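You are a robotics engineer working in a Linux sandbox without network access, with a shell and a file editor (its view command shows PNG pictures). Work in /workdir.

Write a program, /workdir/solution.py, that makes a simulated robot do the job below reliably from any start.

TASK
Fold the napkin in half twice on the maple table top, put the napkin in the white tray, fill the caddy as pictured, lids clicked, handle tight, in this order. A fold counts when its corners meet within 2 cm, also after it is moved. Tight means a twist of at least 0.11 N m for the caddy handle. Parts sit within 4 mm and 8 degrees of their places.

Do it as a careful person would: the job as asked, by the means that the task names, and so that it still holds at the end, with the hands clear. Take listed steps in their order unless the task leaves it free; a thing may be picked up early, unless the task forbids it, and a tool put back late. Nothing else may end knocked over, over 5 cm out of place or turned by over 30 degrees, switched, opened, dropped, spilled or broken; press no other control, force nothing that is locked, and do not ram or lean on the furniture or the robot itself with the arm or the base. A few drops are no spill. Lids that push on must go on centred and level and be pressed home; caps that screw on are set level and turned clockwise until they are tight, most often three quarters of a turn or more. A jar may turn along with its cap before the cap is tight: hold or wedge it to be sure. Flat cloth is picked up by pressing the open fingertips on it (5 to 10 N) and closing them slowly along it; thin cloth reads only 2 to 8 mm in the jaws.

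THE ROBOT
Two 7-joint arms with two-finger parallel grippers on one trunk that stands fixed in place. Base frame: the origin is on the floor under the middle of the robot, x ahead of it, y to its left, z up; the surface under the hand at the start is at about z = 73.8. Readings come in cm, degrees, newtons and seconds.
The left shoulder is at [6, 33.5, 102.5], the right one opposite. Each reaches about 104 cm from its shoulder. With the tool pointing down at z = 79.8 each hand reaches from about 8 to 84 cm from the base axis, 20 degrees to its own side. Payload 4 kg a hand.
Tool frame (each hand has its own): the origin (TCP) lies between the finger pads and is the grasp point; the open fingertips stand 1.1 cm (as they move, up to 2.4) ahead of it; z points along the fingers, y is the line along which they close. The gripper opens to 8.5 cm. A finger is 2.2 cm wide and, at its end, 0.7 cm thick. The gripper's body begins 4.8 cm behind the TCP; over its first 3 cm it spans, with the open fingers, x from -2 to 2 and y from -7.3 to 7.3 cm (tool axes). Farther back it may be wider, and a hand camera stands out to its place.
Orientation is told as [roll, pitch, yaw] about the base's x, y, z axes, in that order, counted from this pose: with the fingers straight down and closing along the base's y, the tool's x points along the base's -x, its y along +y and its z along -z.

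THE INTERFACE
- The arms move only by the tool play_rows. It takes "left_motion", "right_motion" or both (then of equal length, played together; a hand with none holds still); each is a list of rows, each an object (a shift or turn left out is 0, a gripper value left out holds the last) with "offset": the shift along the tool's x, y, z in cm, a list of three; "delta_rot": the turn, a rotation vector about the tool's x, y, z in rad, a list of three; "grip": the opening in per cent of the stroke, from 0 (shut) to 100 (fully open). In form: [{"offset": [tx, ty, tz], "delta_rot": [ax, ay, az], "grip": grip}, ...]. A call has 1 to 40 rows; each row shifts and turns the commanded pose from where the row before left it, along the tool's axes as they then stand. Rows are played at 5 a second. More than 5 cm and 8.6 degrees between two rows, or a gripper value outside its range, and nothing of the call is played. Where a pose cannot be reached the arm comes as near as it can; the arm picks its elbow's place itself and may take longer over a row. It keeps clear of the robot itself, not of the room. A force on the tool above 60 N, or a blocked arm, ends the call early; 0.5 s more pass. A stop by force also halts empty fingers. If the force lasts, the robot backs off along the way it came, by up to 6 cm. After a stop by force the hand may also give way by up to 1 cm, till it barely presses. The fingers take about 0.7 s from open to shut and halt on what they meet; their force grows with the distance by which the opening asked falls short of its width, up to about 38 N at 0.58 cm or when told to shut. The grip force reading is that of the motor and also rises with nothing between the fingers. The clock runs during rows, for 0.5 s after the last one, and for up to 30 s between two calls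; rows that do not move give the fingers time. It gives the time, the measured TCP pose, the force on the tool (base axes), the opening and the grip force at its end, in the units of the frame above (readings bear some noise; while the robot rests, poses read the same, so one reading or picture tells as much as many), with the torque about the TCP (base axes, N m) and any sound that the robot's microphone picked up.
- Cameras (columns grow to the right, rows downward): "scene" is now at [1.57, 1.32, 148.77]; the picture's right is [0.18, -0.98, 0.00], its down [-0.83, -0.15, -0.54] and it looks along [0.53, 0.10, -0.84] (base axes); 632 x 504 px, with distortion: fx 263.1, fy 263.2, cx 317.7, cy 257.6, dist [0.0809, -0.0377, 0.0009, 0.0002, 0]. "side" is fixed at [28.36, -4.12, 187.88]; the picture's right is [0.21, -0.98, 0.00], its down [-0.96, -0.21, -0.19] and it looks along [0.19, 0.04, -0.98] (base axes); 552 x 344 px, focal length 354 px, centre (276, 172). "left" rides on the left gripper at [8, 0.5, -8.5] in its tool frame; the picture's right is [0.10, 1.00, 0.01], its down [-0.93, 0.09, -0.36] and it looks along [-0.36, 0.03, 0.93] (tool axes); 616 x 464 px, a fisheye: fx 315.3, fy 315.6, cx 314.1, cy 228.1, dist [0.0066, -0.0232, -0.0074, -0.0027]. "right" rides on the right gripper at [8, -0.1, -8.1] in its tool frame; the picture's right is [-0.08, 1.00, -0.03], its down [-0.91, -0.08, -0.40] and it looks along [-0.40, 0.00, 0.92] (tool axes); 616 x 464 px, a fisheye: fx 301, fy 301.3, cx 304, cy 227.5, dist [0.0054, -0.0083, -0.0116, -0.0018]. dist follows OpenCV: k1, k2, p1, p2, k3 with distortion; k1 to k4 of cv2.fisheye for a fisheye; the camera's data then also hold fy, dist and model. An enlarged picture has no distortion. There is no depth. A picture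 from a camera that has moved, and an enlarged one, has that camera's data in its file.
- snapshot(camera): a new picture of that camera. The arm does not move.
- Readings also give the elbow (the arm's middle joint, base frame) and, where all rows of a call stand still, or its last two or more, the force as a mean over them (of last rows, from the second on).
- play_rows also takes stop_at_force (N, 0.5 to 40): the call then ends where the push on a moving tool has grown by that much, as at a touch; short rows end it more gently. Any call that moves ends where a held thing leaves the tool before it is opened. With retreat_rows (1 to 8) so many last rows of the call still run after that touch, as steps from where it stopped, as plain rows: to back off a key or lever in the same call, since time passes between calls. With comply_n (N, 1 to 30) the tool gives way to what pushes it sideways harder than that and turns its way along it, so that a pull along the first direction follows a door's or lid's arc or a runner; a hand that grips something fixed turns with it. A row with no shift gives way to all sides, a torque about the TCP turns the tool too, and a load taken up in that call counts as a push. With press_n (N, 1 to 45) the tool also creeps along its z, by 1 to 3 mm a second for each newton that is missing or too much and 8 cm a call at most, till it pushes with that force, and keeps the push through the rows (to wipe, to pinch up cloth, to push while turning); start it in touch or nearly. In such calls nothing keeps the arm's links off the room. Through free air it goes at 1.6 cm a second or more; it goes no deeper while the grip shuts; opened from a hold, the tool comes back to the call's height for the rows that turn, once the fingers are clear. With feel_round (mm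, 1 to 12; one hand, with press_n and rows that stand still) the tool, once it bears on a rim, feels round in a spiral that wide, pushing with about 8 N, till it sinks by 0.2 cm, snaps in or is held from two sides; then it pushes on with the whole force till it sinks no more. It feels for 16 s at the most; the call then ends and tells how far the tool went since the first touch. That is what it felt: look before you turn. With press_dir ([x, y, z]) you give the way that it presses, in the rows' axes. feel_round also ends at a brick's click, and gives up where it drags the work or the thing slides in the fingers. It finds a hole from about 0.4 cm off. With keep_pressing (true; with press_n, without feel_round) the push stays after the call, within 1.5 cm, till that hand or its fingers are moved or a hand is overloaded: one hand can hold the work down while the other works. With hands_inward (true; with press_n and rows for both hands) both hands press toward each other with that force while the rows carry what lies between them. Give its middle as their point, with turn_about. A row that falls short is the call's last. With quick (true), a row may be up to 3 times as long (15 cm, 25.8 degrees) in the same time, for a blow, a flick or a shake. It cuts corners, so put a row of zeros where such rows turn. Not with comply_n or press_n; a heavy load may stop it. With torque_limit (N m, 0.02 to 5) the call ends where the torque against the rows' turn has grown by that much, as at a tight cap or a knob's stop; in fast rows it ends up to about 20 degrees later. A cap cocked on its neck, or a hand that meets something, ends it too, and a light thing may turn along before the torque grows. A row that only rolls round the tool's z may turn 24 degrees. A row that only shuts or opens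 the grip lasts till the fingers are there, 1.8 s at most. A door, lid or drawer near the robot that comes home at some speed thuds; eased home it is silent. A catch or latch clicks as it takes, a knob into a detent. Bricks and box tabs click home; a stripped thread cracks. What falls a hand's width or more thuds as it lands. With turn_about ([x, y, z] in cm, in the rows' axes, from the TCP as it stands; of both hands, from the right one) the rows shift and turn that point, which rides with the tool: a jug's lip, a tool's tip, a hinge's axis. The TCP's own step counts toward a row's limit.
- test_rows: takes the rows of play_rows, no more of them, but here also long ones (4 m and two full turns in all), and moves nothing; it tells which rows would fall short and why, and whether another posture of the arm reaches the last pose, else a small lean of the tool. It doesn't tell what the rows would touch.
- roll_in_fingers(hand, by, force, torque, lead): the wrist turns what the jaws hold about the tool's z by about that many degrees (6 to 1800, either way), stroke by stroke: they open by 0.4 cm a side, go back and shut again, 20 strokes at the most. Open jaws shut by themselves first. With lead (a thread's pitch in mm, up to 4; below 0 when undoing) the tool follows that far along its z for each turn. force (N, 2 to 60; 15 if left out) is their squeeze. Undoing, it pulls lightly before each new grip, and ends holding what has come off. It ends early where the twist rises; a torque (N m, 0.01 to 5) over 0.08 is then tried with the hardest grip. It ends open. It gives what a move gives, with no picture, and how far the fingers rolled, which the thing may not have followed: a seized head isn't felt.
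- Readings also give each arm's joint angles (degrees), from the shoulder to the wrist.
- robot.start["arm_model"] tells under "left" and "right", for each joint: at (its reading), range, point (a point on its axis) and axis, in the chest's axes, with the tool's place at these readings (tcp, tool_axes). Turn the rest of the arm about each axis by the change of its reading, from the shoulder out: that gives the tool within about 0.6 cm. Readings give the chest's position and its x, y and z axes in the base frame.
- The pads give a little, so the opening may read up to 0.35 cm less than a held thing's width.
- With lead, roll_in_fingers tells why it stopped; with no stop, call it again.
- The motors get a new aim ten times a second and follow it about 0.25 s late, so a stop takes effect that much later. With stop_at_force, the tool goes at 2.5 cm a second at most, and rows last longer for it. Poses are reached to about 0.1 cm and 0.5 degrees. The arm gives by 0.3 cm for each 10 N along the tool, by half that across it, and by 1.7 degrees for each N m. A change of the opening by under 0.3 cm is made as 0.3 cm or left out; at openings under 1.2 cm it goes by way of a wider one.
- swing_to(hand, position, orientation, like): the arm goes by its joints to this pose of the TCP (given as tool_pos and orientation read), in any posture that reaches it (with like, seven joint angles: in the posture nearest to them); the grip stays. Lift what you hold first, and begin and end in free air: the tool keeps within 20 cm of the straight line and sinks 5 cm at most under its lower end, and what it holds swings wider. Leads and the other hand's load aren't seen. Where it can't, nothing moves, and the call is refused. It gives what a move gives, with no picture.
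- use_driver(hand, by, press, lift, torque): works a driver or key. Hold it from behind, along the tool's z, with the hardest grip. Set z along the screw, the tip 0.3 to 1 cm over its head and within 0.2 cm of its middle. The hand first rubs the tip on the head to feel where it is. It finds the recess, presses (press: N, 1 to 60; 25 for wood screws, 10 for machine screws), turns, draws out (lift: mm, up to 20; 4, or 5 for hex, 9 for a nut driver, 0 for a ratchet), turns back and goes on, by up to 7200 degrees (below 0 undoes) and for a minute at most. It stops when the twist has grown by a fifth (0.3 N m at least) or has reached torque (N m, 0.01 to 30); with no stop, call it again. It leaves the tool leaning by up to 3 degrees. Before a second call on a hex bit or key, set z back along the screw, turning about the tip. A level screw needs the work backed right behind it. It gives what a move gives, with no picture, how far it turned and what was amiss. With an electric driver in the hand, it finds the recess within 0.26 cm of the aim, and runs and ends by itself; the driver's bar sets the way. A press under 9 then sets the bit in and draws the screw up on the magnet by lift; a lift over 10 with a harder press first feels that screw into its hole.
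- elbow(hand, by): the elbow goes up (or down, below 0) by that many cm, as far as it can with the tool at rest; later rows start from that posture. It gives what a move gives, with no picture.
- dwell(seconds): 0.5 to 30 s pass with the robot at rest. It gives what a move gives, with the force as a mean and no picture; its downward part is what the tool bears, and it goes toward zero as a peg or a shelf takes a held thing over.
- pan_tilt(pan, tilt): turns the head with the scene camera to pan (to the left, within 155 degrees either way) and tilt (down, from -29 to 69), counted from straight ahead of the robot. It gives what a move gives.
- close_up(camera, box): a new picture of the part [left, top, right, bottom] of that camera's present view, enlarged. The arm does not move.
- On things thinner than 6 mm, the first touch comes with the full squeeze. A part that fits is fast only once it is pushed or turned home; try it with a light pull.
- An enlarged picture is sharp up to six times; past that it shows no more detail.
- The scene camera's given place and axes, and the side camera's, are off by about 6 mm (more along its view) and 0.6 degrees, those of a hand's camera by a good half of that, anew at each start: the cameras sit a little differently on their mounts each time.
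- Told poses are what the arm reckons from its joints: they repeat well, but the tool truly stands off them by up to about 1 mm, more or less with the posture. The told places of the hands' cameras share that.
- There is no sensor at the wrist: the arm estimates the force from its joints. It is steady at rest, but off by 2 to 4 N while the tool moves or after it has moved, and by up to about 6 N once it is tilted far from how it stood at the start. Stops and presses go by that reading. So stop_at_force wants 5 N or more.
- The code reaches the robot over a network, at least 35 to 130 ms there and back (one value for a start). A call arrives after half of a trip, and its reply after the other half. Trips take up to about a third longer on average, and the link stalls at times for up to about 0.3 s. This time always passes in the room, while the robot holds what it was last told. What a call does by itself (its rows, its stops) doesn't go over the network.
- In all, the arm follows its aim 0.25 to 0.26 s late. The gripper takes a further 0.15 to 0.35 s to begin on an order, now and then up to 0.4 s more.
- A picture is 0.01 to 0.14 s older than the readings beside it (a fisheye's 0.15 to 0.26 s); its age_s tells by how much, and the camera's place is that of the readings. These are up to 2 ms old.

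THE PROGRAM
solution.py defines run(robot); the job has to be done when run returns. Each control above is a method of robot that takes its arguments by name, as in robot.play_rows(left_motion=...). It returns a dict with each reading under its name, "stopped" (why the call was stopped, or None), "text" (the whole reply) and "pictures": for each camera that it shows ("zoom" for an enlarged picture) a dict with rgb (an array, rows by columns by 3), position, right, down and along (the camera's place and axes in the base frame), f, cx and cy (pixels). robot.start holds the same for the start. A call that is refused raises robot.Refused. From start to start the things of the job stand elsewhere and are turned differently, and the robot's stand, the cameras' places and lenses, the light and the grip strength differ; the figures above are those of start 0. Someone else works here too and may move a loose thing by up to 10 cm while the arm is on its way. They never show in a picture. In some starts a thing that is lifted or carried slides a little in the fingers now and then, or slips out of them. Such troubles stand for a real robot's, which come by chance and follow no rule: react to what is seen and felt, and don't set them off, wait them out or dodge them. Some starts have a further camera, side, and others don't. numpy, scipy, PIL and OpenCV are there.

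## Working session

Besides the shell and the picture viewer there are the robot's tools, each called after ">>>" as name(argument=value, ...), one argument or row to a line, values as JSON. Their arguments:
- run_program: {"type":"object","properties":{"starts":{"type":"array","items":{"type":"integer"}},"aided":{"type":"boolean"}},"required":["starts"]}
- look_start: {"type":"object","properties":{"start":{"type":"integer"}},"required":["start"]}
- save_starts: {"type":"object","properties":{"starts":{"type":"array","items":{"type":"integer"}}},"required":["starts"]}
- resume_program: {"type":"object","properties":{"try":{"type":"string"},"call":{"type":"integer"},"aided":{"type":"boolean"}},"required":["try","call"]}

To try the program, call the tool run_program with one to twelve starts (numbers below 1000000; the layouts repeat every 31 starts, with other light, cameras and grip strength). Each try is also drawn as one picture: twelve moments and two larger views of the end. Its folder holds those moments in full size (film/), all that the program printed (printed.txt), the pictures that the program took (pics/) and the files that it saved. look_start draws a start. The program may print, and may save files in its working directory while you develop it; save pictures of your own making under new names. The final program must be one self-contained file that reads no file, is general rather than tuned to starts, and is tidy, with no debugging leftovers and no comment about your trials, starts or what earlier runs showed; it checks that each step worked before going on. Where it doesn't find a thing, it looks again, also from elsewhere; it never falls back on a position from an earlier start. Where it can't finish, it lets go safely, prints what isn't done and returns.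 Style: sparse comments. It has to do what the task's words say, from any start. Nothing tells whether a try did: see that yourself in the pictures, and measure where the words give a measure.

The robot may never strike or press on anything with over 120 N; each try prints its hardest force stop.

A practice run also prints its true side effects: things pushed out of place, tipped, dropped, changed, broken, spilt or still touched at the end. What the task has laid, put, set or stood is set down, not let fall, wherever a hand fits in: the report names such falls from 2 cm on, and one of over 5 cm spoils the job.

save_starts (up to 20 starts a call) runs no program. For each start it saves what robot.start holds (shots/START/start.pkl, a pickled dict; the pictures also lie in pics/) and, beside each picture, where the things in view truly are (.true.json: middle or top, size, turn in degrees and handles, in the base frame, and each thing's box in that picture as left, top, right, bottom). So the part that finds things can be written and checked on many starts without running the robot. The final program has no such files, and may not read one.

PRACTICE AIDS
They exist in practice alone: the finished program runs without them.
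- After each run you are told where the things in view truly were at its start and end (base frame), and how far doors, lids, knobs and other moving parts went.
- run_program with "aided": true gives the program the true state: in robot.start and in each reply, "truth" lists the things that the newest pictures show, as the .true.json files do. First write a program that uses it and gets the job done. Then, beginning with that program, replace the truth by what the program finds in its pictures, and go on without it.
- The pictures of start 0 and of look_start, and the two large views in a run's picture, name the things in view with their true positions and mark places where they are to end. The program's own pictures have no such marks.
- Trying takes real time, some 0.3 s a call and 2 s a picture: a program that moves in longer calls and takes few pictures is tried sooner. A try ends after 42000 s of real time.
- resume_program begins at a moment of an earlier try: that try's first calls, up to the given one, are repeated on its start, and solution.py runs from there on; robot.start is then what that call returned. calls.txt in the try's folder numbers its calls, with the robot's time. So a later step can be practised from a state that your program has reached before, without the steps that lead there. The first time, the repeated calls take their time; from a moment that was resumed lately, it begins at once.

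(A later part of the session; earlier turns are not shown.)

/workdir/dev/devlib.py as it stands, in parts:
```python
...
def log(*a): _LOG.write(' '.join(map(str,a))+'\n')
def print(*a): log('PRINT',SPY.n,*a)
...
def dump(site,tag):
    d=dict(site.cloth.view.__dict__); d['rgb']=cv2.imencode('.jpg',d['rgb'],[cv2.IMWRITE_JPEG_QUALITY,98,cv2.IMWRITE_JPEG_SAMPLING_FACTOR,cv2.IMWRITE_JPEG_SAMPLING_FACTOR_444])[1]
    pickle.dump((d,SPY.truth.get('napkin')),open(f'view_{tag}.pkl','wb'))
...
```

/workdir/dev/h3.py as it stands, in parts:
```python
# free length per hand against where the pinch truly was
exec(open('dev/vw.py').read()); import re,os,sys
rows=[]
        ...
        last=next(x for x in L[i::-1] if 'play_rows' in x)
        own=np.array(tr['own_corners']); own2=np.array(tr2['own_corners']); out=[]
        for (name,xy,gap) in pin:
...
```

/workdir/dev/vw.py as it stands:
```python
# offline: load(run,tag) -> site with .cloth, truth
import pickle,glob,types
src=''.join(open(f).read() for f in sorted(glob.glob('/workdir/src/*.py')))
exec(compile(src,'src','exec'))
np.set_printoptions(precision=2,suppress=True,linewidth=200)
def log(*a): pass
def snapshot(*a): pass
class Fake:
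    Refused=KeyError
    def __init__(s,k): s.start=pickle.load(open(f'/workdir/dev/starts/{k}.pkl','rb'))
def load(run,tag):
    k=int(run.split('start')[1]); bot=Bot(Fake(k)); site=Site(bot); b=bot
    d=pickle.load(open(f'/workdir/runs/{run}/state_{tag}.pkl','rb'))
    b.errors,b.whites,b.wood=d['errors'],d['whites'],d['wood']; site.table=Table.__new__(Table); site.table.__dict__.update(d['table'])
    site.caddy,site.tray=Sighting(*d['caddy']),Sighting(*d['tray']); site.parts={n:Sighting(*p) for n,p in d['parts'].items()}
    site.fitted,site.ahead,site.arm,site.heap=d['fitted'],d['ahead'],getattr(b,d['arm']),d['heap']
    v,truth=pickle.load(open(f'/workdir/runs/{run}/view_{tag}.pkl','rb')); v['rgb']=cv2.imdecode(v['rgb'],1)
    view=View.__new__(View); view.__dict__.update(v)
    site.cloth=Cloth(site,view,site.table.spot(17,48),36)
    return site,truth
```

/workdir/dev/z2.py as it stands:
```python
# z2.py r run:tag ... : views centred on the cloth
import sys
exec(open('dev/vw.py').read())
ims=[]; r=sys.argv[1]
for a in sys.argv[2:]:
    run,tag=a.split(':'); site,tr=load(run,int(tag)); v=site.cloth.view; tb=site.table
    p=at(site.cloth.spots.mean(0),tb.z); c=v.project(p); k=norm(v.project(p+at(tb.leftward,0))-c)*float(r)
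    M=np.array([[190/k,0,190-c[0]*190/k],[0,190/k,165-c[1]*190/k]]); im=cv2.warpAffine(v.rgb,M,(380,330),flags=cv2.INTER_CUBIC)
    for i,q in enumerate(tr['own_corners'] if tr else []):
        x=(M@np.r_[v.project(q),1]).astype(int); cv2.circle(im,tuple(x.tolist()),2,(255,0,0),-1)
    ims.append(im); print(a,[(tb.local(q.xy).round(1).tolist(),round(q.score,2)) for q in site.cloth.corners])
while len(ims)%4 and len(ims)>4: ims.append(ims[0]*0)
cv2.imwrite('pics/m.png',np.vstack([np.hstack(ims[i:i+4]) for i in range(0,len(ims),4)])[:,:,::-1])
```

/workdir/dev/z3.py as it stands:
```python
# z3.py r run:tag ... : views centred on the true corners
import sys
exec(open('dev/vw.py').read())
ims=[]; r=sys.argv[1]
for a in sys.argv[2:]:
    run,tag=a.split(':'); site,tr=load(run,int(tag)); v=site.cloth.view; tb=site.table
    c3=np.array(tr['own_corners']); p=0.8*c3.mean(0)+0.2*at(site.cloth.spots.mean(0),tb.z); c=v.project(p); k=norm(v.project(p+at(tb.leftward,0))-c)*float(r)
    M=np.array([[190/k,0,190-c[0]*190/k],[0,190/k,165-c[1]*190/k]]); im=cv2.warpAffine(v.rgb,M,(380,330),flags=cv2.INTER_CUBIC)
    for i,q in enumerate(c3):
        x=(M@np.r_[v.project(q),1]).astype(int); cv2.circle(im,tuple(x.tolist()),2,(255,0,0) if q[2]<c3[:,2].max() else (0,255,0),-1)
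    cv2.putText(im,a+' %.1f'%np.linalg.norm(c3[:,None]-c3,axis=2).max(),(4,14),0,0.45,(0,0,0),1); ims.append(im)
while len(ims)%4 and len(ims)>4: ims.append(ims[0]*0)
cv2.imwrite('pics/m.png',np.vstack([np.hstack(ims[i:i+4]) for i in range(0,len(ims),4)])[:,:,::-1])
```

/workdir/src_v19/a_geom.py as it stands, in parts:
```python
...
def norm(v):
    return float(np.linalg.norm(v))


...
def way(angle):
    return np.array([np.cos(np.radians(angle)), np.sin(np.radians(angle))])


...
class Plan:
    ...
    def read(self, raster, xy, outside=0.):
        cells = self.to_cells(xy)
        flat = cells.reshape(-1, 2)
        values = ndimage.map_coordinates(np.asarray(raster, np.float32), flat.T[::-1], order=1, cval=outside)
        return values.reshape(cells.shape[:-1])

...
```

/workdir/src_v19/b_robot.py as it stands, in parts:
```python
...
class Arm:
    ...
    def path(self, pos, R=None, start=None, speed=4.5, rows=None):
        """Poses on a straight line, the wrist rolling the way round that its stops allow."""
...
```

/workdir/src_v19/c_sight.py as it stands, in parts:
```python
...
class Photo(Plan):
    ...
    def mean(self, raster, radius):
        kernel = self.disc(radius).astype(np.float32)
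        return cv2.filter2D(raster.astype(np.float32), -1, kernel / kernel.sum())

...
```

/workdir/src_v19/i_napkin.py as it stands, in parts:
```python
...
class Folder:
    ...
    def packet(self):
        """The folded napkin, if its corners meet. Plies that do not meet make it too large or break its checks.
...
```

```bash
cd /workdir && cat > dev/f7.py <<'E'
# fold 2: plies at 'over' and after, relative to the lower pair
import re,os,sys,glob,numpy as np
C=lambda l:np.array([[float(v) for v in m] for m in re.findall(r'(-?[\d.]+),(-?[\d.]+),(-?[\d.]+)',l)])
lo_,hi_=int(sys.argv[1]),int(sys.argv[2]) if len(sys.argv)>2 else 999
for d in sorted(glob.glob('runs/*_start*')):
    if not lo_<=int(d[5:8])<=hi_ or not os.path.exists(d+'/log.txt'): continue
    L=open(d+'/log.txt').read().split('\n')
    for i,l in enumerate(L):
        if not l.startswith('  over'): continue
        try:
            back=lambda s:next(x for x in L[i::-1] if x.startswith(s))
            tip0,*c0=C(back('  taken')); c0=np.array(c0); post=C(next(x for x in L[i:] if x.startswith('NAP '))); over=C(l); pre=C(L[L.index(back('packet'))-1])
        except (StopIteration,ValueError): continue
        if len(post)<4 or len(pre)<4: continue
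        mv=np.linalg.norm(c0-tip0,axis=1)<8
        if mv.sum()!=2: continue
        u=(c0[~mv].mean(0)-c0[mv].mean(0))[:2]; u/=np.linalg.norm(u); v=np.array([u[1],-u[0]]); v*=np.sign(v[0])
        o=np.r_[[k for k in np.argsort(post[:,2]) if not mv[k]],[k for k in np.argsort(post[:,2]) if mv[k]]]
        T=lambda p:np.c_[(p[:,:2]-p[~mv,:2].mean(0))@np.array([u,v]).T,p[:,2]][o]
        f=lambda p:','.join('%4.1f'%x for x in p); A,B,Z,K=T(over),T(post),T(pre),T(c0)
        P=[x for x in L if x.startswith('PARAMS')]
        print(d[5:].replace('_start','/').ljust(7),'spr %.1f'%np.linalg.norm(post[:,None]-post,axis=2).max(),'| pair pre',f(Z[3]-Z[2]),'tk',f((K[3]-K[2])[:2]),'ov',f(A[3]-A[2]),'end',f(B[3]-B[2]),'| over',f(A[2:].mean(0)),'land',f(B[2:].mean(0)),'low',f((B[1]-B[0])[:2]),re.sub(r"'at': \[.*?\],?|['{} ]",'',P[0][7:])[:40] if P else '')
E
python3 dev/f7.py 120
```

```text
120/15  spr 2.0 | pair pre -0.4, 0.4,-0.3 tk -0.2, 0.5 ov -0.1, 0.3, 0.2 end -0.5, 0.4, 0.7 | over -3.6,-0.3, 3.2 land -1.2,-0.2, 0.9 low  0.4, 0.0 
120/16  spr 1.0 | pair pre -0.4,-0.1,-0.4 tk -0.1, 0.0 ov  0.1, 0.2, 0.3 end -0.4, 0.1, 0.3 | over -2.4,-0.2, 2.9 land -0.5, 0.2, 0.4 low  0.5, 0.3 
120/2   spr 1.6 | pair pre -0.2, 0.3,-0.4 tk  0.5,-0.1 ov -0.1, 0.1,-0.3 end -0.8,-0.2, 0.2 | over -2.5, 0.1, 3.0 land -0.8,-0.0, 0.9 low -0.2, 0.3 
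120/4   spr 0.7 | pair pre -0.2,-0.2,-0.2 tk -0.0,-0.1 ov -0.0,-0.2, 0.0 end -0.2, 0.0, 0.1 | over -1.6,-0.1, 2.8 land  0.3,-0.2, 0.2 low  0.6, 0.4 
120/6   spr 1.3 | pair pre  0.3,-0.6,-1.1 tk  0.9,-1.0 ov -0.5,-1.2,-0.9 end -1.1,-0.8, 0.1 | over -2.5,-0.2, 3.5 land -0.1, 0.3, 0.3 low  0.2, 0.2 
120/9   spr 1.5 | pair pre -0.1, 0.3,-0.2 tk  0.5, 0.3 ov -0.1, 0.4,-0.1 end -0.7, 0.3, 0.4 | over -2.8,-0.2, 2.8 land -0.9, 0.1, 0.3 low -0.3, 0.1 
122/11  spr 2.0 | pair pre  0.0,-0.4, 0.0 tk -0.2,-0.6 ov  0.1,-0.3,-0.1 end  0.8,-0.2, 0.0 | over -2.7,-0.9, 2.8 land -0.9,-0.8, 0.4 low -0.1,-1.5 
122/20  spr 0.9 | pair pre  0.8,-0.3,-1.0 tk  0.7,-0.2 ov -0.2,-0.5,-0.4 end -0.3,-0.3, 0.3 | over -2.3,-1.0, 2.8 land -0.2,-0.1, 0.6 low -0.1,-0.2 
122/24  spr 0.8 | pair pre -0.4,-0.3,-0.5 tk -0.3,-0.1 ov  0.2,-0.0, 0.6 end  0.1,-0.0, 0.2 | over -1.6,-0.1, 3.0 land  0.5, 0.1, 0.4 low  0.1, 0.2 
122/28  spr 1.2 | pair pre  0.3, 0.5,-0.4 tk  0.6, 0.2 ov -0.2,-0.1,-0.4 end -0.5,-0.1, 0.8 | over -2.4,-1.1, 2.8 land  0.0,-0.5, 0.4 low -0.1,-0.3 
127/21  spr 2.6 | pair pre  0.2,-1.2,-0.4 tk  0.1,-1.6 ov -0.1,-2.1,-0.9 end -0.2,-1.8, 0.0 | over -0.6, 0.3, 3.0 land  1.2, 0.9, 0.3 low -0.3,-0.7 
128/28  spr 1.4 | pair pre  0.3, 0.5,-0.5 tk  0.7, 0.3 ov -0.2,-0.2,-0.4 end -0.5, 0.1, 1.0 | over -2.2,-1.3, 3.1 land  0.4,-0.9, 0.4 low -0.1,-0.2 
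129/28  spr 1.4 | pair pre  0.3, 0.5,-0.5 tk  0.6, 0.3 ov -0.2, 0.1,-0.5 end -0.7,-0.1, 0.8 | over -2.3,-1.0, 3.1 land  0.3,-0.9, 0.3 low -0.1,-0.3 tow:1
131/21  spr 2.6 | pair pre  0.2, 0.6,-0.1 tk  0.4, 0.7 ov  0.0, 0.0, 0.2 end  0.4, 1.2, 0.1 | over -1.1,-0.5, 2.6 land  1.4, 1.2, 0.3 low -0.2,-0.2 
132/28  spr 1.9 | pair pre  0.4, 0.5,-0.5 tk  0.8, 0.2 ov -0.2, 0.4,-0.7 end -1.2, 0.2, 1.0 | over -1.5,-1.0, 3.2 land  1.0,-0.9, 0.4 low -0.1,-0.2 
133/28  spr 2.4 | pair pre  0.3, 0.5,-0.5 tk  0.6, 0.2 ov -0.2,-0.2,-0.4 end -1.0,-0.3, 0.9 | over -2.0,-0.4, 4.0 land  1.8,-0.2, 0.4 low -0.1,-0.3 arch:[[0.02,4],[0.08,7.3],[0.17,10],[0.2
134/28  spr 2.8 | pair pre  0.3, 0.5,-0.5 tk  0.7, 0.3 ov -0.0,-0.2,-0.3 end -0.9,-0.4, 0.7 | over -1.2,-0.4, 3.9 land  2.3,-0.3, 0.2 low -0.2,-0.2 arch:[[0.02,4],[0.08,7.3],[0.17,10],[0.2
135/27  spr 2.4 | pair pre -0.5, 0.4, 0.2 tk  0.1, 0.6 ov  0.1, 0.5, 0.4 end -0.3, 0.8, 0.1 | over -1.3,-0.8, 3.7 land  2.0,-0.2, 0.2 low  0.3,-0.1 arch:[[0.02,4],[0.08,7.3],[0.17,10],[0.2
136/27  spr 2.6 | pair pre -0.5, 0.4, 0.2 tk  0.2, 0.7 ov  0.1, 1.4, 0.5 end -0.7, 2.5, 0.1 | over -1.8,-1.0, 3.4 land  1.8, 0.5, 0.2 low  0.2,-0.1 arch:[[0.02,3.8],[0.08,6.8],[0.17,9.3],[
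137/28  spr 1.2 | pair pre  0.3, 0.5,-0.5 tk  0.6, 0.2 ov -0.2,-0.1,-0.4 end -0.5,-0.1, 0.9 | over -1.9,-0.8, 3.5 land  0.5,-0.6, 0.4 low -0.2,-0.2 arch:[[0.02,3.8],[0.08,6.8],[0.17,9.3],[
138/12  spr 1.5 | pair pre  0.2, 0.1,-0.2 tk  0.2, 0.2 ov -0.1,-0.1,-0.1 end -0.3,-0.2, 0.3 | over -2.7,-0.4, 3.2 land -0.7,-0.9, 0.1 low -0.1, 0.5 
138/6   spr 1.9 | pair pre -0.5, 0.1,-0.8 tk -0.3, 0.0 ov  0.2,-0.1, 0.4 end -0.2, 0.4, 0.1 | over -1.1,-1.0, 3.2 land  1.0,-1.2, 0.1 low  0.3,-0.0 
139/0   spr 0.7 | pair pre  0.4, 0.3, 0.2 tk  0.3, 0.3 ov -0.3, 0.1,-0.4 end  0.7,-0.1, 0.0 | over -2.6, 0.2, 2.7 land  0.0, 0.4, 0.3 low  0.0, 0.3 
139/1   spr 1.4 | pair pre  0.1,-0.4,-0.3 tk  0.2,-0.1 ov -0.0,-0.2,-0.1 end -0.5,-0.3, 0.1 | over -2.0, 0.7, 3.7 land  0.6, 0.7, 0.2 low -0.1, 0.4 
139/13  spr 1.0 | pair pre -0.2,-0.5,-0.5 tk -0.2,-0.4 ov -0.1,-0.1,-0.1 end -0.3, 0.6, 0.1 | over -2.1, 0.1, 3.2 land  0.4, 0.5, 0.5 low  0.2, 0.2 
139/15  spr 1.2 | pair pre -0.2, 0.0,-0.3 tk  0.0, 0.1 ov  0.0, 0.1, 0.1 end -0.4, 0.3, 0.2 | over -2.8, 0.5, 3.7 land  0.0, 0.6, 0.5 low  0.1, 0.8 
139/17  spr 1.3 | pair pre -0.5,-0.1,-0.8 tk -0.6,-0.2 ov  0.4, 0.0, 0.7 end -0.5,-0.0, 0.1 | over -2.0, 0.2, 2.8 land  0.7, 0.4, 0.2 low  0.4, 0.4 
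139/25  spr 1.0 | pair pre -0.1, 0.1,-0.8 tk  0.0, 0.0 ov -0.0,-0.7, 0.0 end -0.9,-0.5, 0.2 | over -2.6,-0.0, 3.3 land -0.1,-0.0, 0.7 low  0.0, 0.3 
139/3   spr 2.0 | pair pre  0.1,-0.1,-0.2 tk  0.4,-0.2 ov -0.1,-0.8,-0.2 end -0.3, 0.0, 1.1 | over -2.0,-0.4, 2.9 land  0.8, 1.0, 1.1 low -0.1, 0.1 
139/6   spr 0.8 | pair pre  0.3,-0.2,-0.5 tk  0.4,-0.4 ov -0.1,-0.3,-0.2 end -0.4,-0.1, 0.2 | over -1.8,-0.3, 3.5 land  0.4,-0.2, 0.2 low -0.4, 0.2 
141/0   spr 2.0 | pair pre  0.8,-0.6,-0.3 tk  0.8,-0.6 ov -0.5,-0.6,-0.7 end  0.0, 0.7, 1.2 | over -2.2,-0.9, 2.5 land  0.4, 1.0, 0.7 low -1.0, 0.1 
141/12  spr 5.4 | pair pre  0.1, 0.1,-0.1 tk  0.9, 0.3 ov -0.3,-0.1,-0.8 end -0.7, 0.4, 0.6 | over -2.0,-0.3, 3.3 land -4.2, 0.8, 2.2 low -0.3, 0.0 
141/15  spr 1.8 | pair pre  0.5, 0.4,-0.1 tk  0.5, 0.3 ov -0.0, 0.4,-0.1 end -1.1, 0.2, 0.1 | over -2.2,-1.0, 3.3 land  0.2,-1.5, 0.2 low -0.5,-0.0 
141/18  spr 1.5 | pair pre -0.4,-0.0,-0.8 tk -0.3,-0.2 ov  0.2,-0.2, 0.5 end  0.2, 0.8, 0.2 | over -2.3,-0.6, 3.4 land  0.6,-0.9, 0.1 low  0.5, 0.3 
141/19  spr 1.6 | pair pre -0.0,-1.1,-0.5 tk -0.0,-0.9 ov  0.1,-1.4, 0.0 end -0.8,-1.2, 0.8 | over -2.6, 0.0, 3.7 land -0.2, 0.3, 0.6 low  0.3, 0.4 
141/23  spr 2.2 | pair pre -0.9, 0.4,-1.1 tk -1.0,-0.2 ov  0.6,-0.5, 1.0 end -0.2, 0.1, 0.6 | over -2.8,-1.1, 2.1 land -0.2,-1.1, 0.7 low -1.2,-1.4 
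141/25  spr 1.6 | pair pre  0.8, 0.3,-1.1 tk  0.9,-0.3 ov -0.1,-0.7,-0.7 end -1.1,-0.3, 0.9 | over -3.2,-0.4, 3.1 land -0.6,-0.3, 0.7 low -0.2, 0.2 
141/26  spr 1.1 | pair pre -0.4,-0.6,-0.5 tk -0.1,-0.6 ov -0.0,-0.2, 0.3 end -0.2,-0.3, 0.4 | over -2.8,-0.7, 3.9 land -0.2,-0.6, 0.5 low -0.0, 0.4 
141/5   spr 7.3 | pair pre  0.2,-0.2, 0.9 tk -0.4, 0.2 ov  0.1, 0.1, 0.1 end  1.9, 0.7, 1.5 | over -1.5,-0.9, 2.7 land -6.2, 0.6, 1.6 low  0.1, 0.9 
141/8   spr 1.3 | pair pre -0.3,-0.4,-1.2 tk -0.3,-0.5 ov  0.1,-0.0, 0.2 end -0.5, 0.1, 0.8 | over -2.7, 0.3, 2.8 land -0.3, 0.5, 0.6 low -0.1, 0.2 
142/27  spr 1.6 | pair pre -0.5, 0.4, 0.2 tk  0.1, 0.6 ov  0.1, 0.9, 0.4 end -0.6, 0.8, 0.0 | over -4.9, 0.2, 6.9 land -0.1, 1.0, 0.5 low  0.2,-0.2 short:[7.2,5.7],arch:[[0.02,3.8],[0.09,6
143/28  spr 1.6 | pair pre  0.3, 0.5,-0.5 tk  0.6, 0.2 ov -0.3, 0.0,-0.5 end -1.2,-0.3, 1.0 | over -5.4,-0.6, 7.0 land -0.5, 0.2, 0.5 low -0.1,-0.2 short:[7.2,5.7],arch:[[0.02,3.8],[0.09,6
144/27  spr 1.1 | pair pre -0.5, 0.4, 0.2 tk  0.1, 0.6 ov  0.1, 1.1, 0.3 end -0.6, 0.7, 0.0 | over -5.0,-0.6, 6.8 land -0.3, 0.4, 0.5 low  0.2,-0.2 short:[7.2,5.6],arch:[[0.02,3.8],[0.09,6
145/28  spr 2.0 | pair pre  0.3, 0.5,-0.5 tk  0.6, 0.3 ov -0.2, 0.1,-0.4 end -1.3,-0.4, 0.8 | over -5.4,-0.6, 6.9 land -0.9,-0.4, 0.5 low -0.1,-0.2 short:[7.2,5.6],arch:[[0.02,3.8],[0.09,6
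146/27  spr 1.7 | pair pre  0.5,-0.4,-0.2 tk -0.1,-0.6 ov -0.1,-0.4,-0.3 end  0.7, 0.1, 0.1 | over -3.5,-1.2, 6.8 land  0.6, 1.2, 0.5 low  0.2,-0.0 short:[5.6,5.6],arch:[[0.02,3.8],[0.09,6
147/28  spr 1.7 | pair pre  0.3, 0.5,-0.5 tk  0.6, 0.2 ov -0.3, 0.3,-0.5 end -1.2,-0.0, 1.2 | over -3.9,-0.4, 7.0 land -0.2,-0.3, 0.6 low -0.0,-0.2 short:[5.6,5.6],arch:[[0.02,3.8],[0.09,6
148/125 spr 1.5 | pair pre -0.2,-0.1,-1.4 tk  0.1,-0.6 ov -0.1,-0.6, 0.0 end -0.8,-0.5, 0.8 | over -4.4,-0.3, 6.7 land -0.5, 0.0, 0.6 low -0.5, 0.8 
148/126 spr 1.2 | pair pre -0.4,-0.1,-0.7 tk -0.2, 0.0 ov  0.3, 0.2, 0.5 end -0.9,-0.7, 0.0 | over -4.2,-0.3, 7.0 land  0.2,-0.7, 0.1 low -0.1, 0.2 
148/128 spr 1.3 | pair pre  0.1, 0.2,-0.4 tk  0.3, 0.1 ov -0.0,-0.1, 0.0 end -0.9,-0.4, 0.7 | over -4.5,-0.7, 6.6 land -0.2,-0.3, 0.5 low -0.4,-0.1 
148/129 spr 1.3 | pair pre -0.3,-0.0, 0.3 tk -0.4,-0.0 ov  0.0, 0.2, 0.1 end  0.9, 0.3, 0.1 | over -4.9,-1.1, 6.3 land -0.6,-0.0, 0.6 low  0.1, 1.2 
148/131 spr 9.1 | pair pre  0.4,-0.1, 0.7 tk  0.3, 0.1 ov -0.2,-0.3,-0.4 end  1.3,-0.2, 0.1 | over -3.6,-0.3, 6.8 land -8.1, 1.6, 1.6 low  0.3, 0.4 
148/131 spr 1.1 | pair pre  0.4,-0.4,-0.5 tk  0.4,-0.3 ov -0.2,-0.4,-0.1 end -0.9,-0.4, 0.0 | over -4.5,-0.6, 6.8 land -0.5,-0.3, 0.2 low -0.3, 0.3 
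148/134 spr 1.1 | pair pre -0.4, 0.2,-0.6 tk  0.1,-0.0 ov -0.1, 0.0, 0.0 end -1.0,-0.1, 0.2 | over -4.8,-0.4, 7.3 land -0.4, 0.1, 0.3 low  0.2, 0.2 
148/135 spr 1.2 | pair pre -0.1,-0.2,-0.5 tk -0.0,-0.3 ov  0.1,-0.3, 0.2 end -0.3, 0.1, 0.2 | over -4.5,-0.8, 6.8 land  0.2,-1.0, 0.1 low  0.3, 0.2 
148/136 spr 1.4 | pair pre  0.2,-0.0,-0.4 tk  0.5,-0.3 ov -0.2,-0.4,-0.3 end -0.7,-0.3, 0.4 | over -5.5,-0.6, 6.8 land -0.9,-0.3, 0.5 low -0.1, 0.4 
148/138 spr 1.6 | pair pre -0.2, 0.1,-0.9 tk -0.0,-0.1 ov  0.0, 0.0, 0.0 end -1.4,-0.3, 0.7 | over -4.9,-1.0, 7.0 land  0.2,-1.0, 0.3 low  0.2, 0.5 
148/138 spr 1.1 | pair pre -0.3,-0.4,-0.2 tk  0.4,-0.4 ov -0.0,-0.3,-0.1 end -0.7,-0.4, 0.0 | over -5.0,-0.7, 7.0 land -0.5,-0.1, 0.5 low  0.1, 0.5 
151/155 spr 0.8 | pair pre -0.4,-0.2,-1.1 tk -0.4,-0.5 ov  0.3,-0.6, 0.4 end -0.3,-0.3, 0.3 | over -4.7,-0.3, 6.5 land  0.1,-0.5, 0.2 low  0.4, 0.2 
151/158 spr 9.4 | pair pre  0.2, 0.1, 0.1 tk -0.2, 0.1 ov  0.1, 0.2, 0.0 end  1.0, 0.0, 0.5 | over -4.3,-0.4, 7.0 land -8.3, 2.3, 1.8 low -0.3, 0.2 
151/161 spr 1.9 | pair pre -0.8, 0.8,-0.9 tk -0.7, 0.3 ov  0.6,-0.0, 1.0 end -0.6, 0.2, 0.9 | over -5.2,-0.7, 6.4 land -0.9,-0.4, 0.7 low  0.5, 1.7 
151/163 spr 1.7 | pair pre  0.2, 0.1,-0.4 tk  0.4,-0.2 ov -0.1,-0.1,-0.1 end -1.4,-0.7, 0.7 | over -4.8,-0.3, 6.8 land  0.0, 0.5, 0.5 low -0.6, 0.1 
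151/164 spr 1.4 | pair pre -0.1,-0.3,-0.6 tk  0.2,-0.3 ov -0.1,-0.3,-0.1 end -0.7,-0.2, 0.2 | over -4.8,-0.7, 6.5 land -0.3, 0.2, 0.8 low -0.5, 0.7 
151/168 spr 2.6 | pair pre  0.3,-0.1,-0.6 tk  0.4,-0.2 ov -0.2,-0.2,-0.2 end -1.2,-0.4, 0.3 | over -4.8,-1.4, 6.9 land -1.3,-1.5, 0.2 low -0.3, 0.1 
151/170 spr 1.9 | pair pre  0.1, 0.3,-0.4 tk  0.2, 0.3 ov -0.1, 0.2, 0.0 end -1.3, 1.2, 0.4 | over -5.0,-1.0, 7.0 land  0.8,-0.1, 0.3 low -0.1, 0.7 
151/170 spr 6.1 | pair pre  0.1,-0.2, 0.2 tk  0.0, 0.0 ov -0.0,-0.1,-0.2 end  1.6, 0.8, 0.9 | over -4.8,-0.1, 7.2 land -4.9,-0.3, 2.3 low -0.2, 0.1 
151/170 spr 1.7 | pair pre -0.0,-0.1,-0.3 tk  0.1,-0.1 ov -0.0,-0.1, 0.0 end -0.9,-0.1, 0.5 | over -4.4,-1.3, 7.3 land  0.8,-0.9, 0.3 low -0.2, 0.1 
151/170 spr 2.6 | pair pre  0.3, 1.5,-0.9 tk  1.0, 1.8 ov -0.5, 1.9,-0.3 end -1.8, 1.1, 1.1 | over -4.8,-0.3, 6.6 land  0.5,-1.3, 0.7 low  0.8,-0.0 
151/171 spr 2.3 | pair pre -0.1, 0.3, 0.0 tk  0.2, 0.3 ov  0.0, 0.2, 0.1 end -1.2, 1.5, 0.3 | over -4.4,-1.3, 7.0 land  1.2,-0.4, 0.1 low -0.2, 0.0 
151/172 spr 1.5 | pair pre -0.3,-0.2,-1.1 tk -0.4,-0.4 ov  0.1, 0.2, 0.4 end -0.2, 0.0, 0.7 | over -4.1,-0.1, 6.9 land  1.1,-0.5, 0.3 low  0.4, 0.1 
151/185 spr 2.3 | pair pre  0.9, 0.4, 0.3 tk  0.6, 0.2 ov -0.2, 0.3,-0.8 end  0.3, 0.6, 0.0 | over -8.4,-1.1, 9.9 land -1.0,-1.2, 0.0 low  0.7, 0.7 
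```

```bash
cd /workdir && for r in 151_start168 151_start171 151_start185 151_start163 151_start161 151_start155 148_start125 148_start128; do t=$(grep -v '^  #' runs/$r/log.txt | grep -A3 '^  over' | grep '^NAP' | tail -1 | awk '{print $2}'); echo -n "$r:$t "; done > /tmp/a; cat /tmp/a; python3 dev/z3.py 7 $(cat /tmp/a); cp pics/m.png pics/m1.png; python3 dev/z2.py 13 $(cat /tmp/a)
```

```text
151_start168:50 151_start171:29 151_start185:13 151_start163:14 151_start161:41 151_start155:14 148_start125:34 148_start128:15 151_start168:50 [([17.0, 49.5], 0.82)]
151_start171:29 [([17.3, 55.5], 0.91)]
151_start185:13 [([17.4, 42.3], 0.74)]
151_start163:14 [([16.6, 35.9], 0.88)]
151_start161:41 [([16.7, 46.8], 0.8), ([0.5, 44.2], 0.78)]
151_start155:14 [([0.5, 47.1], 0.88), ([2.2, 31.3], 0.88), ([17.2, 48.6], 0.79)]
148_start125:34 [([16.8, 36.6], 0.81)]
148_start128:15 [([17.0, 41.1], 0.86)]
```

View /workdir/pics/m1.png

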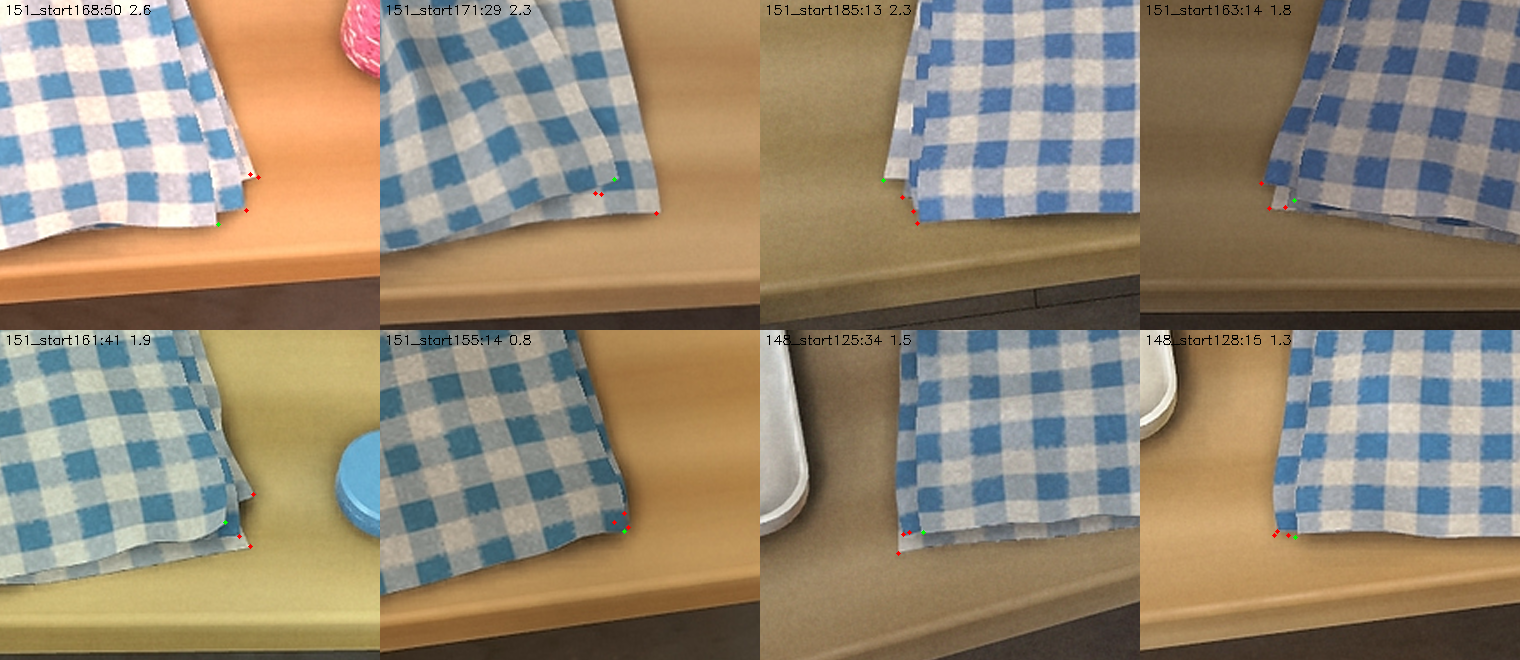

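View /workdir/pics/m.png

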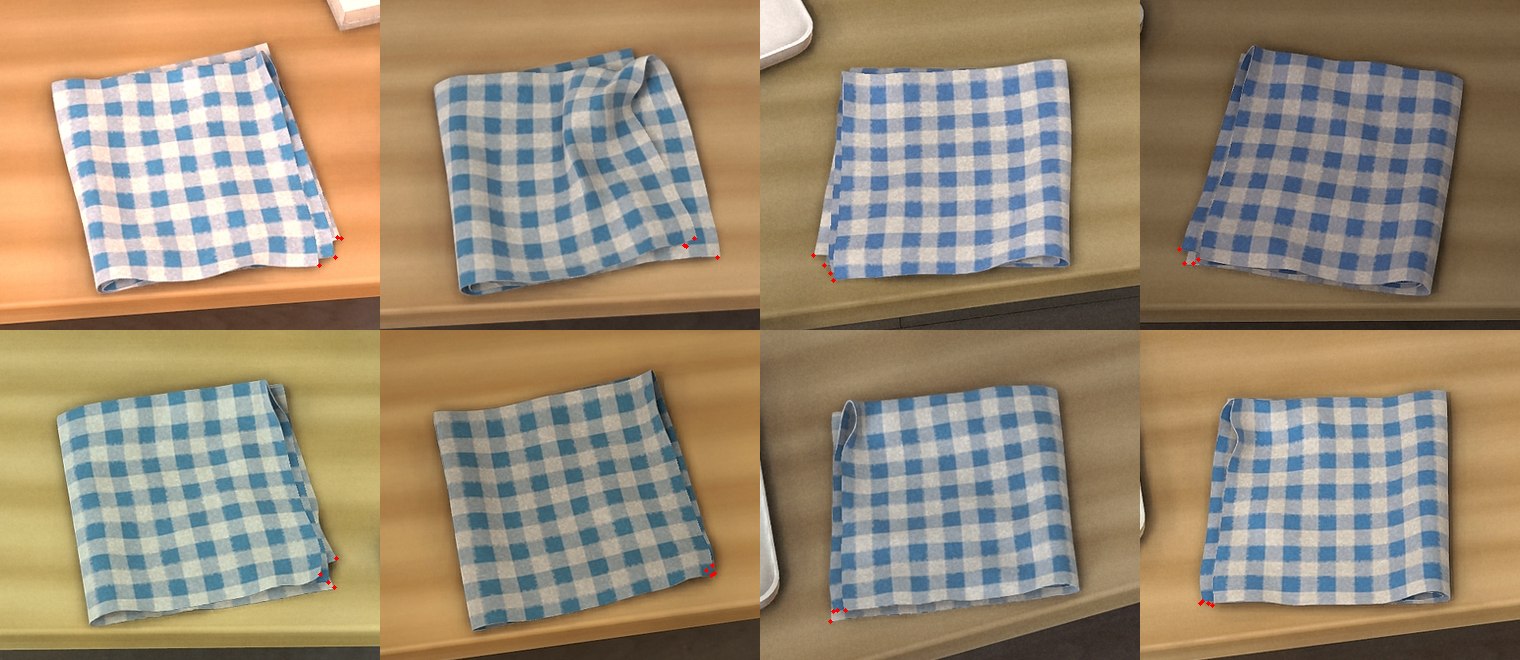

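```bash
cd /workdir && grep -n -A1 "^ARCH" src_v16/i_napkin.py; grep -n "SHORT\|ACROSS\|LEAN" src_v15/i_napkin.py src_v16/i_napkin.py | cut -c1-220; sed -n '/def drawn/,/def turn_over/p' src_v14/i_napkin.py; sed -n '/def look_at_cloth/,/^    def /p' src/e_site.py
cat > dev/f8.py <<'E'
# outline extremes before and after fold 2 against the truth
exec(open('dev/vw.py').read()); import re,os,sys
C=lambda l:np.array([[float(v) for v in m] for m in re.findall(r'(-?[\d.]+),(-?[\d.]+),(-?[\d.]+)',l)])
D=[]
for d in sorted(glob.glob('runs/*_start*')):
    if int(d[5:8])<int(sys.argv[1]) or not os.path.exists(d+'/log.txt'): continue
    L=open(d+'/log.txt').read().split('\n')
    for i,l in enumerate(L):
        if not l.startswith('  over') or not any(x.startswith('pull') for x in L[:i]): continue
        try:
            back=lambda s:next(x for x in L[i::-1] if x.startswith(s))
            tk=back('  taken'); h=1 if float(tk.split(' g ')[1].split()[0])<1 else -1
            pk=back('packet'); t0=int(L[L.index(pk)-1].split()[1]); t1=int(back('NAP ').split()[1]); t2=int(next(x for x in L[i:] if x.startswith('NAP ')).split()[1])
        except StopIteration: continue
        out=dict(name=d[5:].replace('_start','/'),side=h,tags=(t0,t1,t2))
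        for key,t in zip(('pre','mid','post'),(t0,t1,t2)):
            site,tr=load(d[5:],t); out[key]=(site.cloth.spots.astype(np.float32),np.array(tr['own_corners']))
            if key=='pre': p=site.cloth.packet(site.table.yaw); out['hem'],out['yaw']=p.hem,p.yaw
        D.append(out)
pickle.dump(D,open('dev/f8.pkl','wb')); print(len(D))
E
timeout 550 python3 dev/f8.py 138
```

```text
7:ARCH = [(0.02, 3.8), (0.08, 6.8), (0.17, 9.3), (0.29, 11.2), (0.42, 12.2), (0.55, 12), (0.68, 10.4), (0.81, 7.8), (0.92, 4.8),
8-        (0.98, 2.6), (1, 1.4)]
src_v15/i_napkin.py:402:    LEAN, SHORT = 50., (3.8, 3.0)
src_v15/i_napkin.py:434:                lean = lean + share * (((-40, 15) if arm is self.arm else (-self.LEAN, 0)) @ self.frame - lean)
src_v15/i_napkin.py:447:        bites = {arm: (-self.SHORT[0], (arm.tip[:2] - self.corner) @ self.frame[1] + 0.6), other: (-self.SHORT[1], STRIP_WIDTH - 0.2)}
src_v16/i_napkin.py:402:    LEAN, SHORT = 50., (4.0, 3.2)
src_v16/i_napkin.py:434:                lean = lean + share * (((-40, 15) if arm is self.arm else (-self.LEAN, 0)) @ self.frame - lean)
src_v16/i_napkin.py:447:        bites = {arm: (-self.SHORT[0], (arm.tip[:2] - self.corner) @ self.frame[1] + 0.25), other: (-self.SHORT[1], STRIP_WIDTH - 0.6)}
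    def drawn(self, target):
        """Where the far corner has got to while this end was taken up."""
        before = (self.site.cloth.spots @ self.frame[0]).max()
        self.site.look_at_cloth(self.corner + (NAPKIN / 2, 8) @ self.frame)
        pull = before - (self.site.cloth.spots @ self.frame[0]).max()
        log('pull %.1f' % pull); snapshot(self.site)  # DEV
        return target - self.frame[0] * (pull if -1 < pull < 2.5 else 0.8)

    def turn_over(self, target):
    def look_at_cloth(self, middle, radius=22):
        self.cloth = Cloth(self, self.bot.zoom('scene', at(middle, self.table.z), radius), middle, radius + 8)
        self.heap = self.cloth.posts()
        if self.cloth.area < 20:
            raise Trouble('the napkin is not to be seen')

    def sight(self, view, name, middle, radius, foot=0., allowed=None):
51
```

```bash
cd /workdir && cat > dev/f9.py <<'E'
exec(open('dev/vw.py').read())
D=pickle.load(open('dev/f8.pkl','rb')); E=[];E0=[]
for o in D:
    h=o['side']; corner,target=o['hem'][::h]; fr=np.array([way(o['yaw']-90*h),way(o['yaw'])])
    def tips(sp):
        q=(sp-target)@fr.T; q=q[np.linalg.norm(q,axis=1)<6]
        return q[(q@way(np.array([-22,-68]))).argmax(0)] if len(q) else np.full((2,2),9.)
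    lo=np.linalg.norm(o['pre'][1][:,:2]-target,axis=1)<8
    T=lambda k:(o[k][1][:,:2]-target)@fr.T
    a,b=tips(o['mid'][0]),tips(o['post'][0]); c=o['post'][1]; spr=np.linalg.norm(c[:,None]-c,axis=2).max(); ab=np.vstack([a,b])
    f=lambda p:'%4.1f,%4.1f'%tuple(p)
    E.append(T('mid')[lo].mean(0)-a.mean(0)); E0.append(T('mid')[lo].mean(0))
    print(o['name'].ljust(8),'mid',f(a[0]),f(a[1]),'true',*map(f,T('mid')[lo]),'err',f(E[-1]),'| post',f(b[0]),f(b[1]),'stair %.1f est %.1f true %.1f'%(norm(b[0]-b[1]),np.linalg.norm(ab[:,None]-ab,axis=2).max(),spr),'*'*int(spr>1.95))
print(np.mean(E,0),np.std(E,0),np.mean(E0,0),np.std(E0,0))
E
python3 dev/f9.py
```

```text
138/12   mid -0.6, 1.0 -0.8, 0.8 true -0.7, 0.8 -0.8, 1.6 err -0.1, 0.3 | post -0.0, 1.2 -0.8, 0.3 stair 1.2 est 1.2 true 1.5 
138/6    mid -0.8, 1.0 -1.3, 0.5 true -1.0, 0.6 -1.3, 0.6 err -0.1,-0.2 | post  0.4,-0.1 -0.1,-0.9 stair 0.9 est 2.1 true 1.9 
139/0    mid -0.6, 0.9 -0.8, 0.7 true -0.6, 1.0 -0.5, 0.7 err  0.1, 0.0 | post  0.6, 1.4 -0.0, 0.6 stair 1.0 est 1.6 true 0.8 
139/1    mid -0.3, 0.6 -0.5, 0.3 true -0.4, 0.3 -0.5, 0.8 err -0.0, 0.1 | post  0.7, 1.9 -0.7, 0.2 stair 2.2 est 2.2 true 1.4 
139/13   mid -0.8, 1.0 -0.9, 0.8 true -0.8, 0.6 -0.7, 0.9 err  0.1,-0.1 | post  0.2, 1.9 -0.9, 0.8 stair 1.6 est 1.6 true 1.1 
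139/15   mid -1.0, 0.9 -1.2, 0.7 true -0.9, 0.6 -0.8, 1.6 err  0.3, 0.3 | post -0.3, 1.7 -1.1, 0.3 stair 1.6 est 1.6 true 1.2 
139/17   mid -0.5, 1.2 -1.1, 0.5 true -0.6, 1.0 -0.9, 0.4 err  0.0,-0.1 | post  0.6, 1.4 -0.8, 0.4 stair 1.7 est 1.9 true 1.3 
139/25   mid -0.6, 0.8 -0.9, 0.5 true -0.8, 0.8 -0.6, 0.6 err  0.1, 0.0 | post  0.1, 1.3 -0.5, 0.6 stair 0.9 est 1.2 true 1.0 
139/3    mid -0.7, 0.6 -0.8, 0.3 true -0.7, 0.3 -0.9, 0.6 err -0.1,-0.1 | post  0.5, 2.5 -0.7, 0.5 stair 2.3 est 2.5 true 1.9 
139/6    mid -0.5, 1.1 -0.7, 0.8 true -0.5, 0.9 -0.8, 1.1 err -0.1, 0.0 | post  0.5, 1.5 -0.3, 0.6 stair 1.2 est 1.4 true 0.8 
141/0    mid -0.8, 1.0 -1.2, 0.7 true -0.8, 0.7 -1.6, 0.8 err -0.2,-0.1 | post  0.3, 2.4 -0.8, 0.2 stair 2.4 est 2.4 true 2.1 *
141/12   mid -0.8, 0.9 -1.0, 0.6 true -1.0, 0.7 -1.3, 0.8 err -0.2,-0.1 | post -1.1, 1.1 -1.3, 0.8 stair 0.3 est 0.5 true 5.5 *
141/15   mid -0.8, 1.5 -1.0, 1.2 true -0.7, 1.2 -1.0, 1.4 err  0.1,-0.0 | post -0.4,-0.2 -0.6,-0.5 stair 0.3 est 2.0 true 1.9 
141/18   mid -0.7, 1.5 -1.2, 0.8 true -1.1, 0.8 -0.7, 1.1 err  0.1,-0.2 | post -0.2, 0.4 -0.7,-0.6 stair 1.1 est 2.1 true 1.5 
141/19   mid -0.9, 0.9 -1.2, 0.5 true -0.8, 1.0 -0.9, 0.5 err  0.2, 0.0 | post -0.4, 1.1 -0.9, 0.3 stair 1.0 est 1.1 true 1.6 
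141/23   mid -0.5, 2.8 -1.5, 0.8 true -0.5, 2.5 -1.3, 0.8 err  0.1,-0.1 | post  0.0, 1.0 -0.3, 0.5 stair 0.7 est 2.3 true 2.2 *
141/25   mid -0.9, 1.0 -1.3, 0.6 true -0.8, 0.8 -0.9, 1.1 err  0.2, 0.2 | post  0.2, 1.5 -0.3, 0.7 stair 0.9 est 1.7 true 1.5 
141/26   mid -0.7, 1.4 -1.1, 0.9 true -0.7, 0.8 -0.8, 1.4 err  0.2,-0.0 | post  0.0, 1.2 -0.5, 0.5 stair 0.9 est 1.1 true 1.1 
141/5    mid -0.4, 1.2 -0.6, 0.9 true -0.6, 0.9 -0.8, 2.0 err -0.2, 0.4 | post -0.9, 1.2 -1.1, 0.9 stair 0.3 est 0.7 true 7.3 *
141/8    mid -0.4, 1.1 -0.7, 0.7 true -0.5, 0.8 -0.4, 0.7 err  0.1,-0.1 | post  0.0, 0.9 -0.2, 0.6 stair 0.3 est 0.8 true 1.3 
142/27   mid -0.7, 0.8 -0.9, 0.5 true -0.8, 0.4 -1.1, 0.6 err -0.2,-0.2 | post -0.6, 1.1 -1.0, 0.4 stair 0.8 est 0.8 true 1.5 
143/28   mid -0.8, 1.1 -1.0, 0.8 true -0.9, 0.9 -1.0, 0.8 err -0.0,-0.1 | post -0.7, 1.2 -1.0, 0.7 stair 0.7 est 0.7 true 1.6 
144/27   mid -0.7, 1.3 -1.1, 0.9 true -0.9, 0.8 -1.1, 1.0 err -0.1,-0.2 | post -0.7, 1.1 -1.1, 0.7 stair 0.5 est 0.7 true 1.1 
145/28   mid -0.9, 0.9 -1.0, 0.7 true -0.9, 0.8 -1.0, 0.7 err  0.0,-0.1 | post -0.9, 0.8 -1.1, 0.5 stair 0.3 est 0.5 true 2.0 *
146/27   mid -1.1, 2.1 -1.3, 1.9 true -1.3, 1.7 -1.4, 1.8 err -0.1,-0.2 | post  0.0, 3.4 -1.0, 1.8 stair 1.9 est 2.1 true 1.8 
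147/28   mid -0.9, 0.9 -1.0, 0.7 true -0.8, 0.9 -1.0, 0.7 err  0.0,-0.0 | post -0.4, 0.7 -0.6, 0.4 stair 0.3 est 0.6 true 1.7 
148/125  mid -0.7, 0.8 -0.8, 0.5 true -0.6, 0.6 -1.1, 1.4 err -0.1, 0.4 | post -0.6, 0.9 -0.8, 0.6 stair 0.3 est 0.5 true 1.5 
148/126  mid -0.8, 1.1 -1.0, 0.8 true -1.0, 0.8 -0.9, 0.6 err  0.0,-0.2 | post -0.4, 0.6 -1.5,-0.1 stair 1.3 est 1.3 true 1.2 
148/128  mid -0.7, 1.3 -1.2, 0.8 true -1.0, 0.6 -0.6, 0.8 err  0.2,-0.3 | post -0.4, 0.9 -0.8, 0.6 stair 0.5 est 0.8 true 1.3 
148/129  mid -0.8, 0.9 -1.0, 0.6 true -0.7, 0.8 -0.9, 2.3 err  0.1, 0.8 | post -0.8, 0.9 -1.0, 0.6 stair 0.3 est 0.3 true 1.4 
148/131  mid -0.8, 1.4 -1.3, 0.7 true -1.0, 1.0 -1.3, 0.7 err -0.1,-0.2 | post -1.1, 1.3 -1.6, 0.6 stair 0.9 est 1.2 true 9.1 *
148/131  mid -0.1, 1.3 -0.5, 0.9 true -0.5, 1.3 -0.3, 0.9 err -0.1,-0.0 | post -0.2, 1.2 -0.5, 0.7 stair 0.5 est 0.7 true 1.1 
148/134  mid -0.9, 1.1 -1.2, 0.7 true -1.0, 0.9 -0.8, 1.2 err  0.1, 0.2 | post -0.6, 1.4 -1.4, 0.7 stair 1.1 est 1.1 true 1.0 
148/135  mid -0.6, 1.5 -1.1, 0.8 true -0.9, 0.9 -0.6, 1.1 err  0.1,-0.1 | post -0.4, 0.1 -0.6,-0.2 stair 0.3 est 1.7 true 1.1 
148/136  mid -0.6, 0.9 -0.8, 0.6 true -0.6, 0.8 -0.6, 1.3 err  0.1, 0.3 | post -0.6, 0.9 -0.8, 0.6 stair 0.3 est 0.3 true 1.4 
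148/138  mid -0.9, 1.2 -1.0, 0.9 true -1.0, 0.9 -0.6, 1.6 err  0.1, 0.2 | post  0.0, 0.7 -0.2, 0.4 stair 0.3 est 1.1 true 1.6 
148/138  mid -0.7, 0.8 -0.9, 0.5 true -0.7, 0.6 -0.5, 1.2 err  0.2, 0.2 | post -0.7, 0.8 -0.9, 0.5 stair 0.3 est 0.3 true 1.1 
148/153  mid -1.2, 0.8 -1.4, 0.5 true -1.1, 0.7 -1.2, 1.7 err  0.1, 0.6 | post  0.6, 1.4  0.2, 1.0 stair 0.5 est 2.2 true 10.0 *
151/155  mid -0.7, 1.0 -1.3, 0.5 true -0.6, 0.8 -1.1, 0.6 err  0.2,-0.1 | post -0.6, 0.4 -0.8, 0.1 stair 0.3 est 0.9 true 0.8 
151/158  mid -0.7, 0.9 -0.9, 0.6 true -1.1, 0.8 -0.8, 0.5 err -0.1,-0.1 | post -0.4, 1.0 -0.7, 0.6 stair 0.5 est 0.6 true 9.3 *
151/161  mid -1.0, 0.7 -1.2, 0.4 true -0.9, 0.4 -0.2, 2.2 err  0.5, 0.8 | post -0.2, 2.5 -1.2, 0.4 stair 2.3 est 2.3 true 1.9 
151/163  mid -0.4, 0.8 -0.6, 0.5 true -0.4, 0.5 -0.9, 0.7 err -0.1,-0.0 | post  0.1, 1.6 -0.6, 0.5 stair 1.3 est 1.3 true 1.8 
151/164  mid -0.3, 0.9 -0.7, 0.5 true -0.3, 0.6 -0.8, 1.3 err -0.0, 0.3 | post -0.5, 0.8 -0.7, 0.5 stair 0.3 est 0.5 true 1.4 
151/168  mid -0.6, 1.4 -0.7, 1.1 true -0.7, 1.3 -0.4, 1.0 err  0.1,-0.0 | post -0.6, 1.4 -1.4,-0.1 stair 1.7 est 1.7 true 2.6 *
151/170  mid -0.5, 0.8 -0.7, 0.5 true -0.5, 0.6 -0.6, 1.5 err  0.1, 0.4 | post  1.1, 0.5  0.8, 0.1 stair 0.5 est 1.8 true 1.9 
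151/170  mid -0.8, 0.3 -1.0, 0.0 true -0.7, 0.2 -1.0, 0.4 err  0.1, 0.1 | post -0.8, 0.3 -1.0, 0.0 stair 0.3 est 0.3 true 6.1 *
151/170  mid -0.9, 1.5 -1.2, 1.1 true -1.2, 1.4 -1.0, 1.2 err -0.0,-0.0 | post  0.4, 0.6  0.0, 0.2 stair 0.5 est 1.7 true 1.7 
151/170  mid -0.6, 1.3 -0.8, 1.1 true -1.5, 1.1 -0.6, 1.2 err -0.4,-0.1 | post  0.3,-0.6  0.1,-0.8 stair 0.3 est 2.3 true 2.5 *
151/171  mid -0.5, 1.5 -0.9, 1.1 true -0.6, 1.3 -0.9, 1.4 err -0.1, 0.1 | post  1.3, 0.5  1.1, 0.2 stair 0.3 est 2.3 true 2.3 *
151/172  mid -1.0, 0.9 -1.3, 0.5 true -1.0, 0.5 -1.4, 0.4 err -0.1,-0.3 | post  0.1, 0.3 -0.1,-0.0 stair 0.3 est 1.5 true 1.5 
151/185  mid -0.5, 2.1 -1.6, 0.8 true -1.3, 1.0 -0.4, 1.9 err  0.2,-0.1 | post -0.3, 1.9 -2.0,-0.2 stair 2.7 est 2.8 true 2.3 *
[0.03 0.04] [0.15 0.24] [-0.82  0.95] [0.21 0.32]
```

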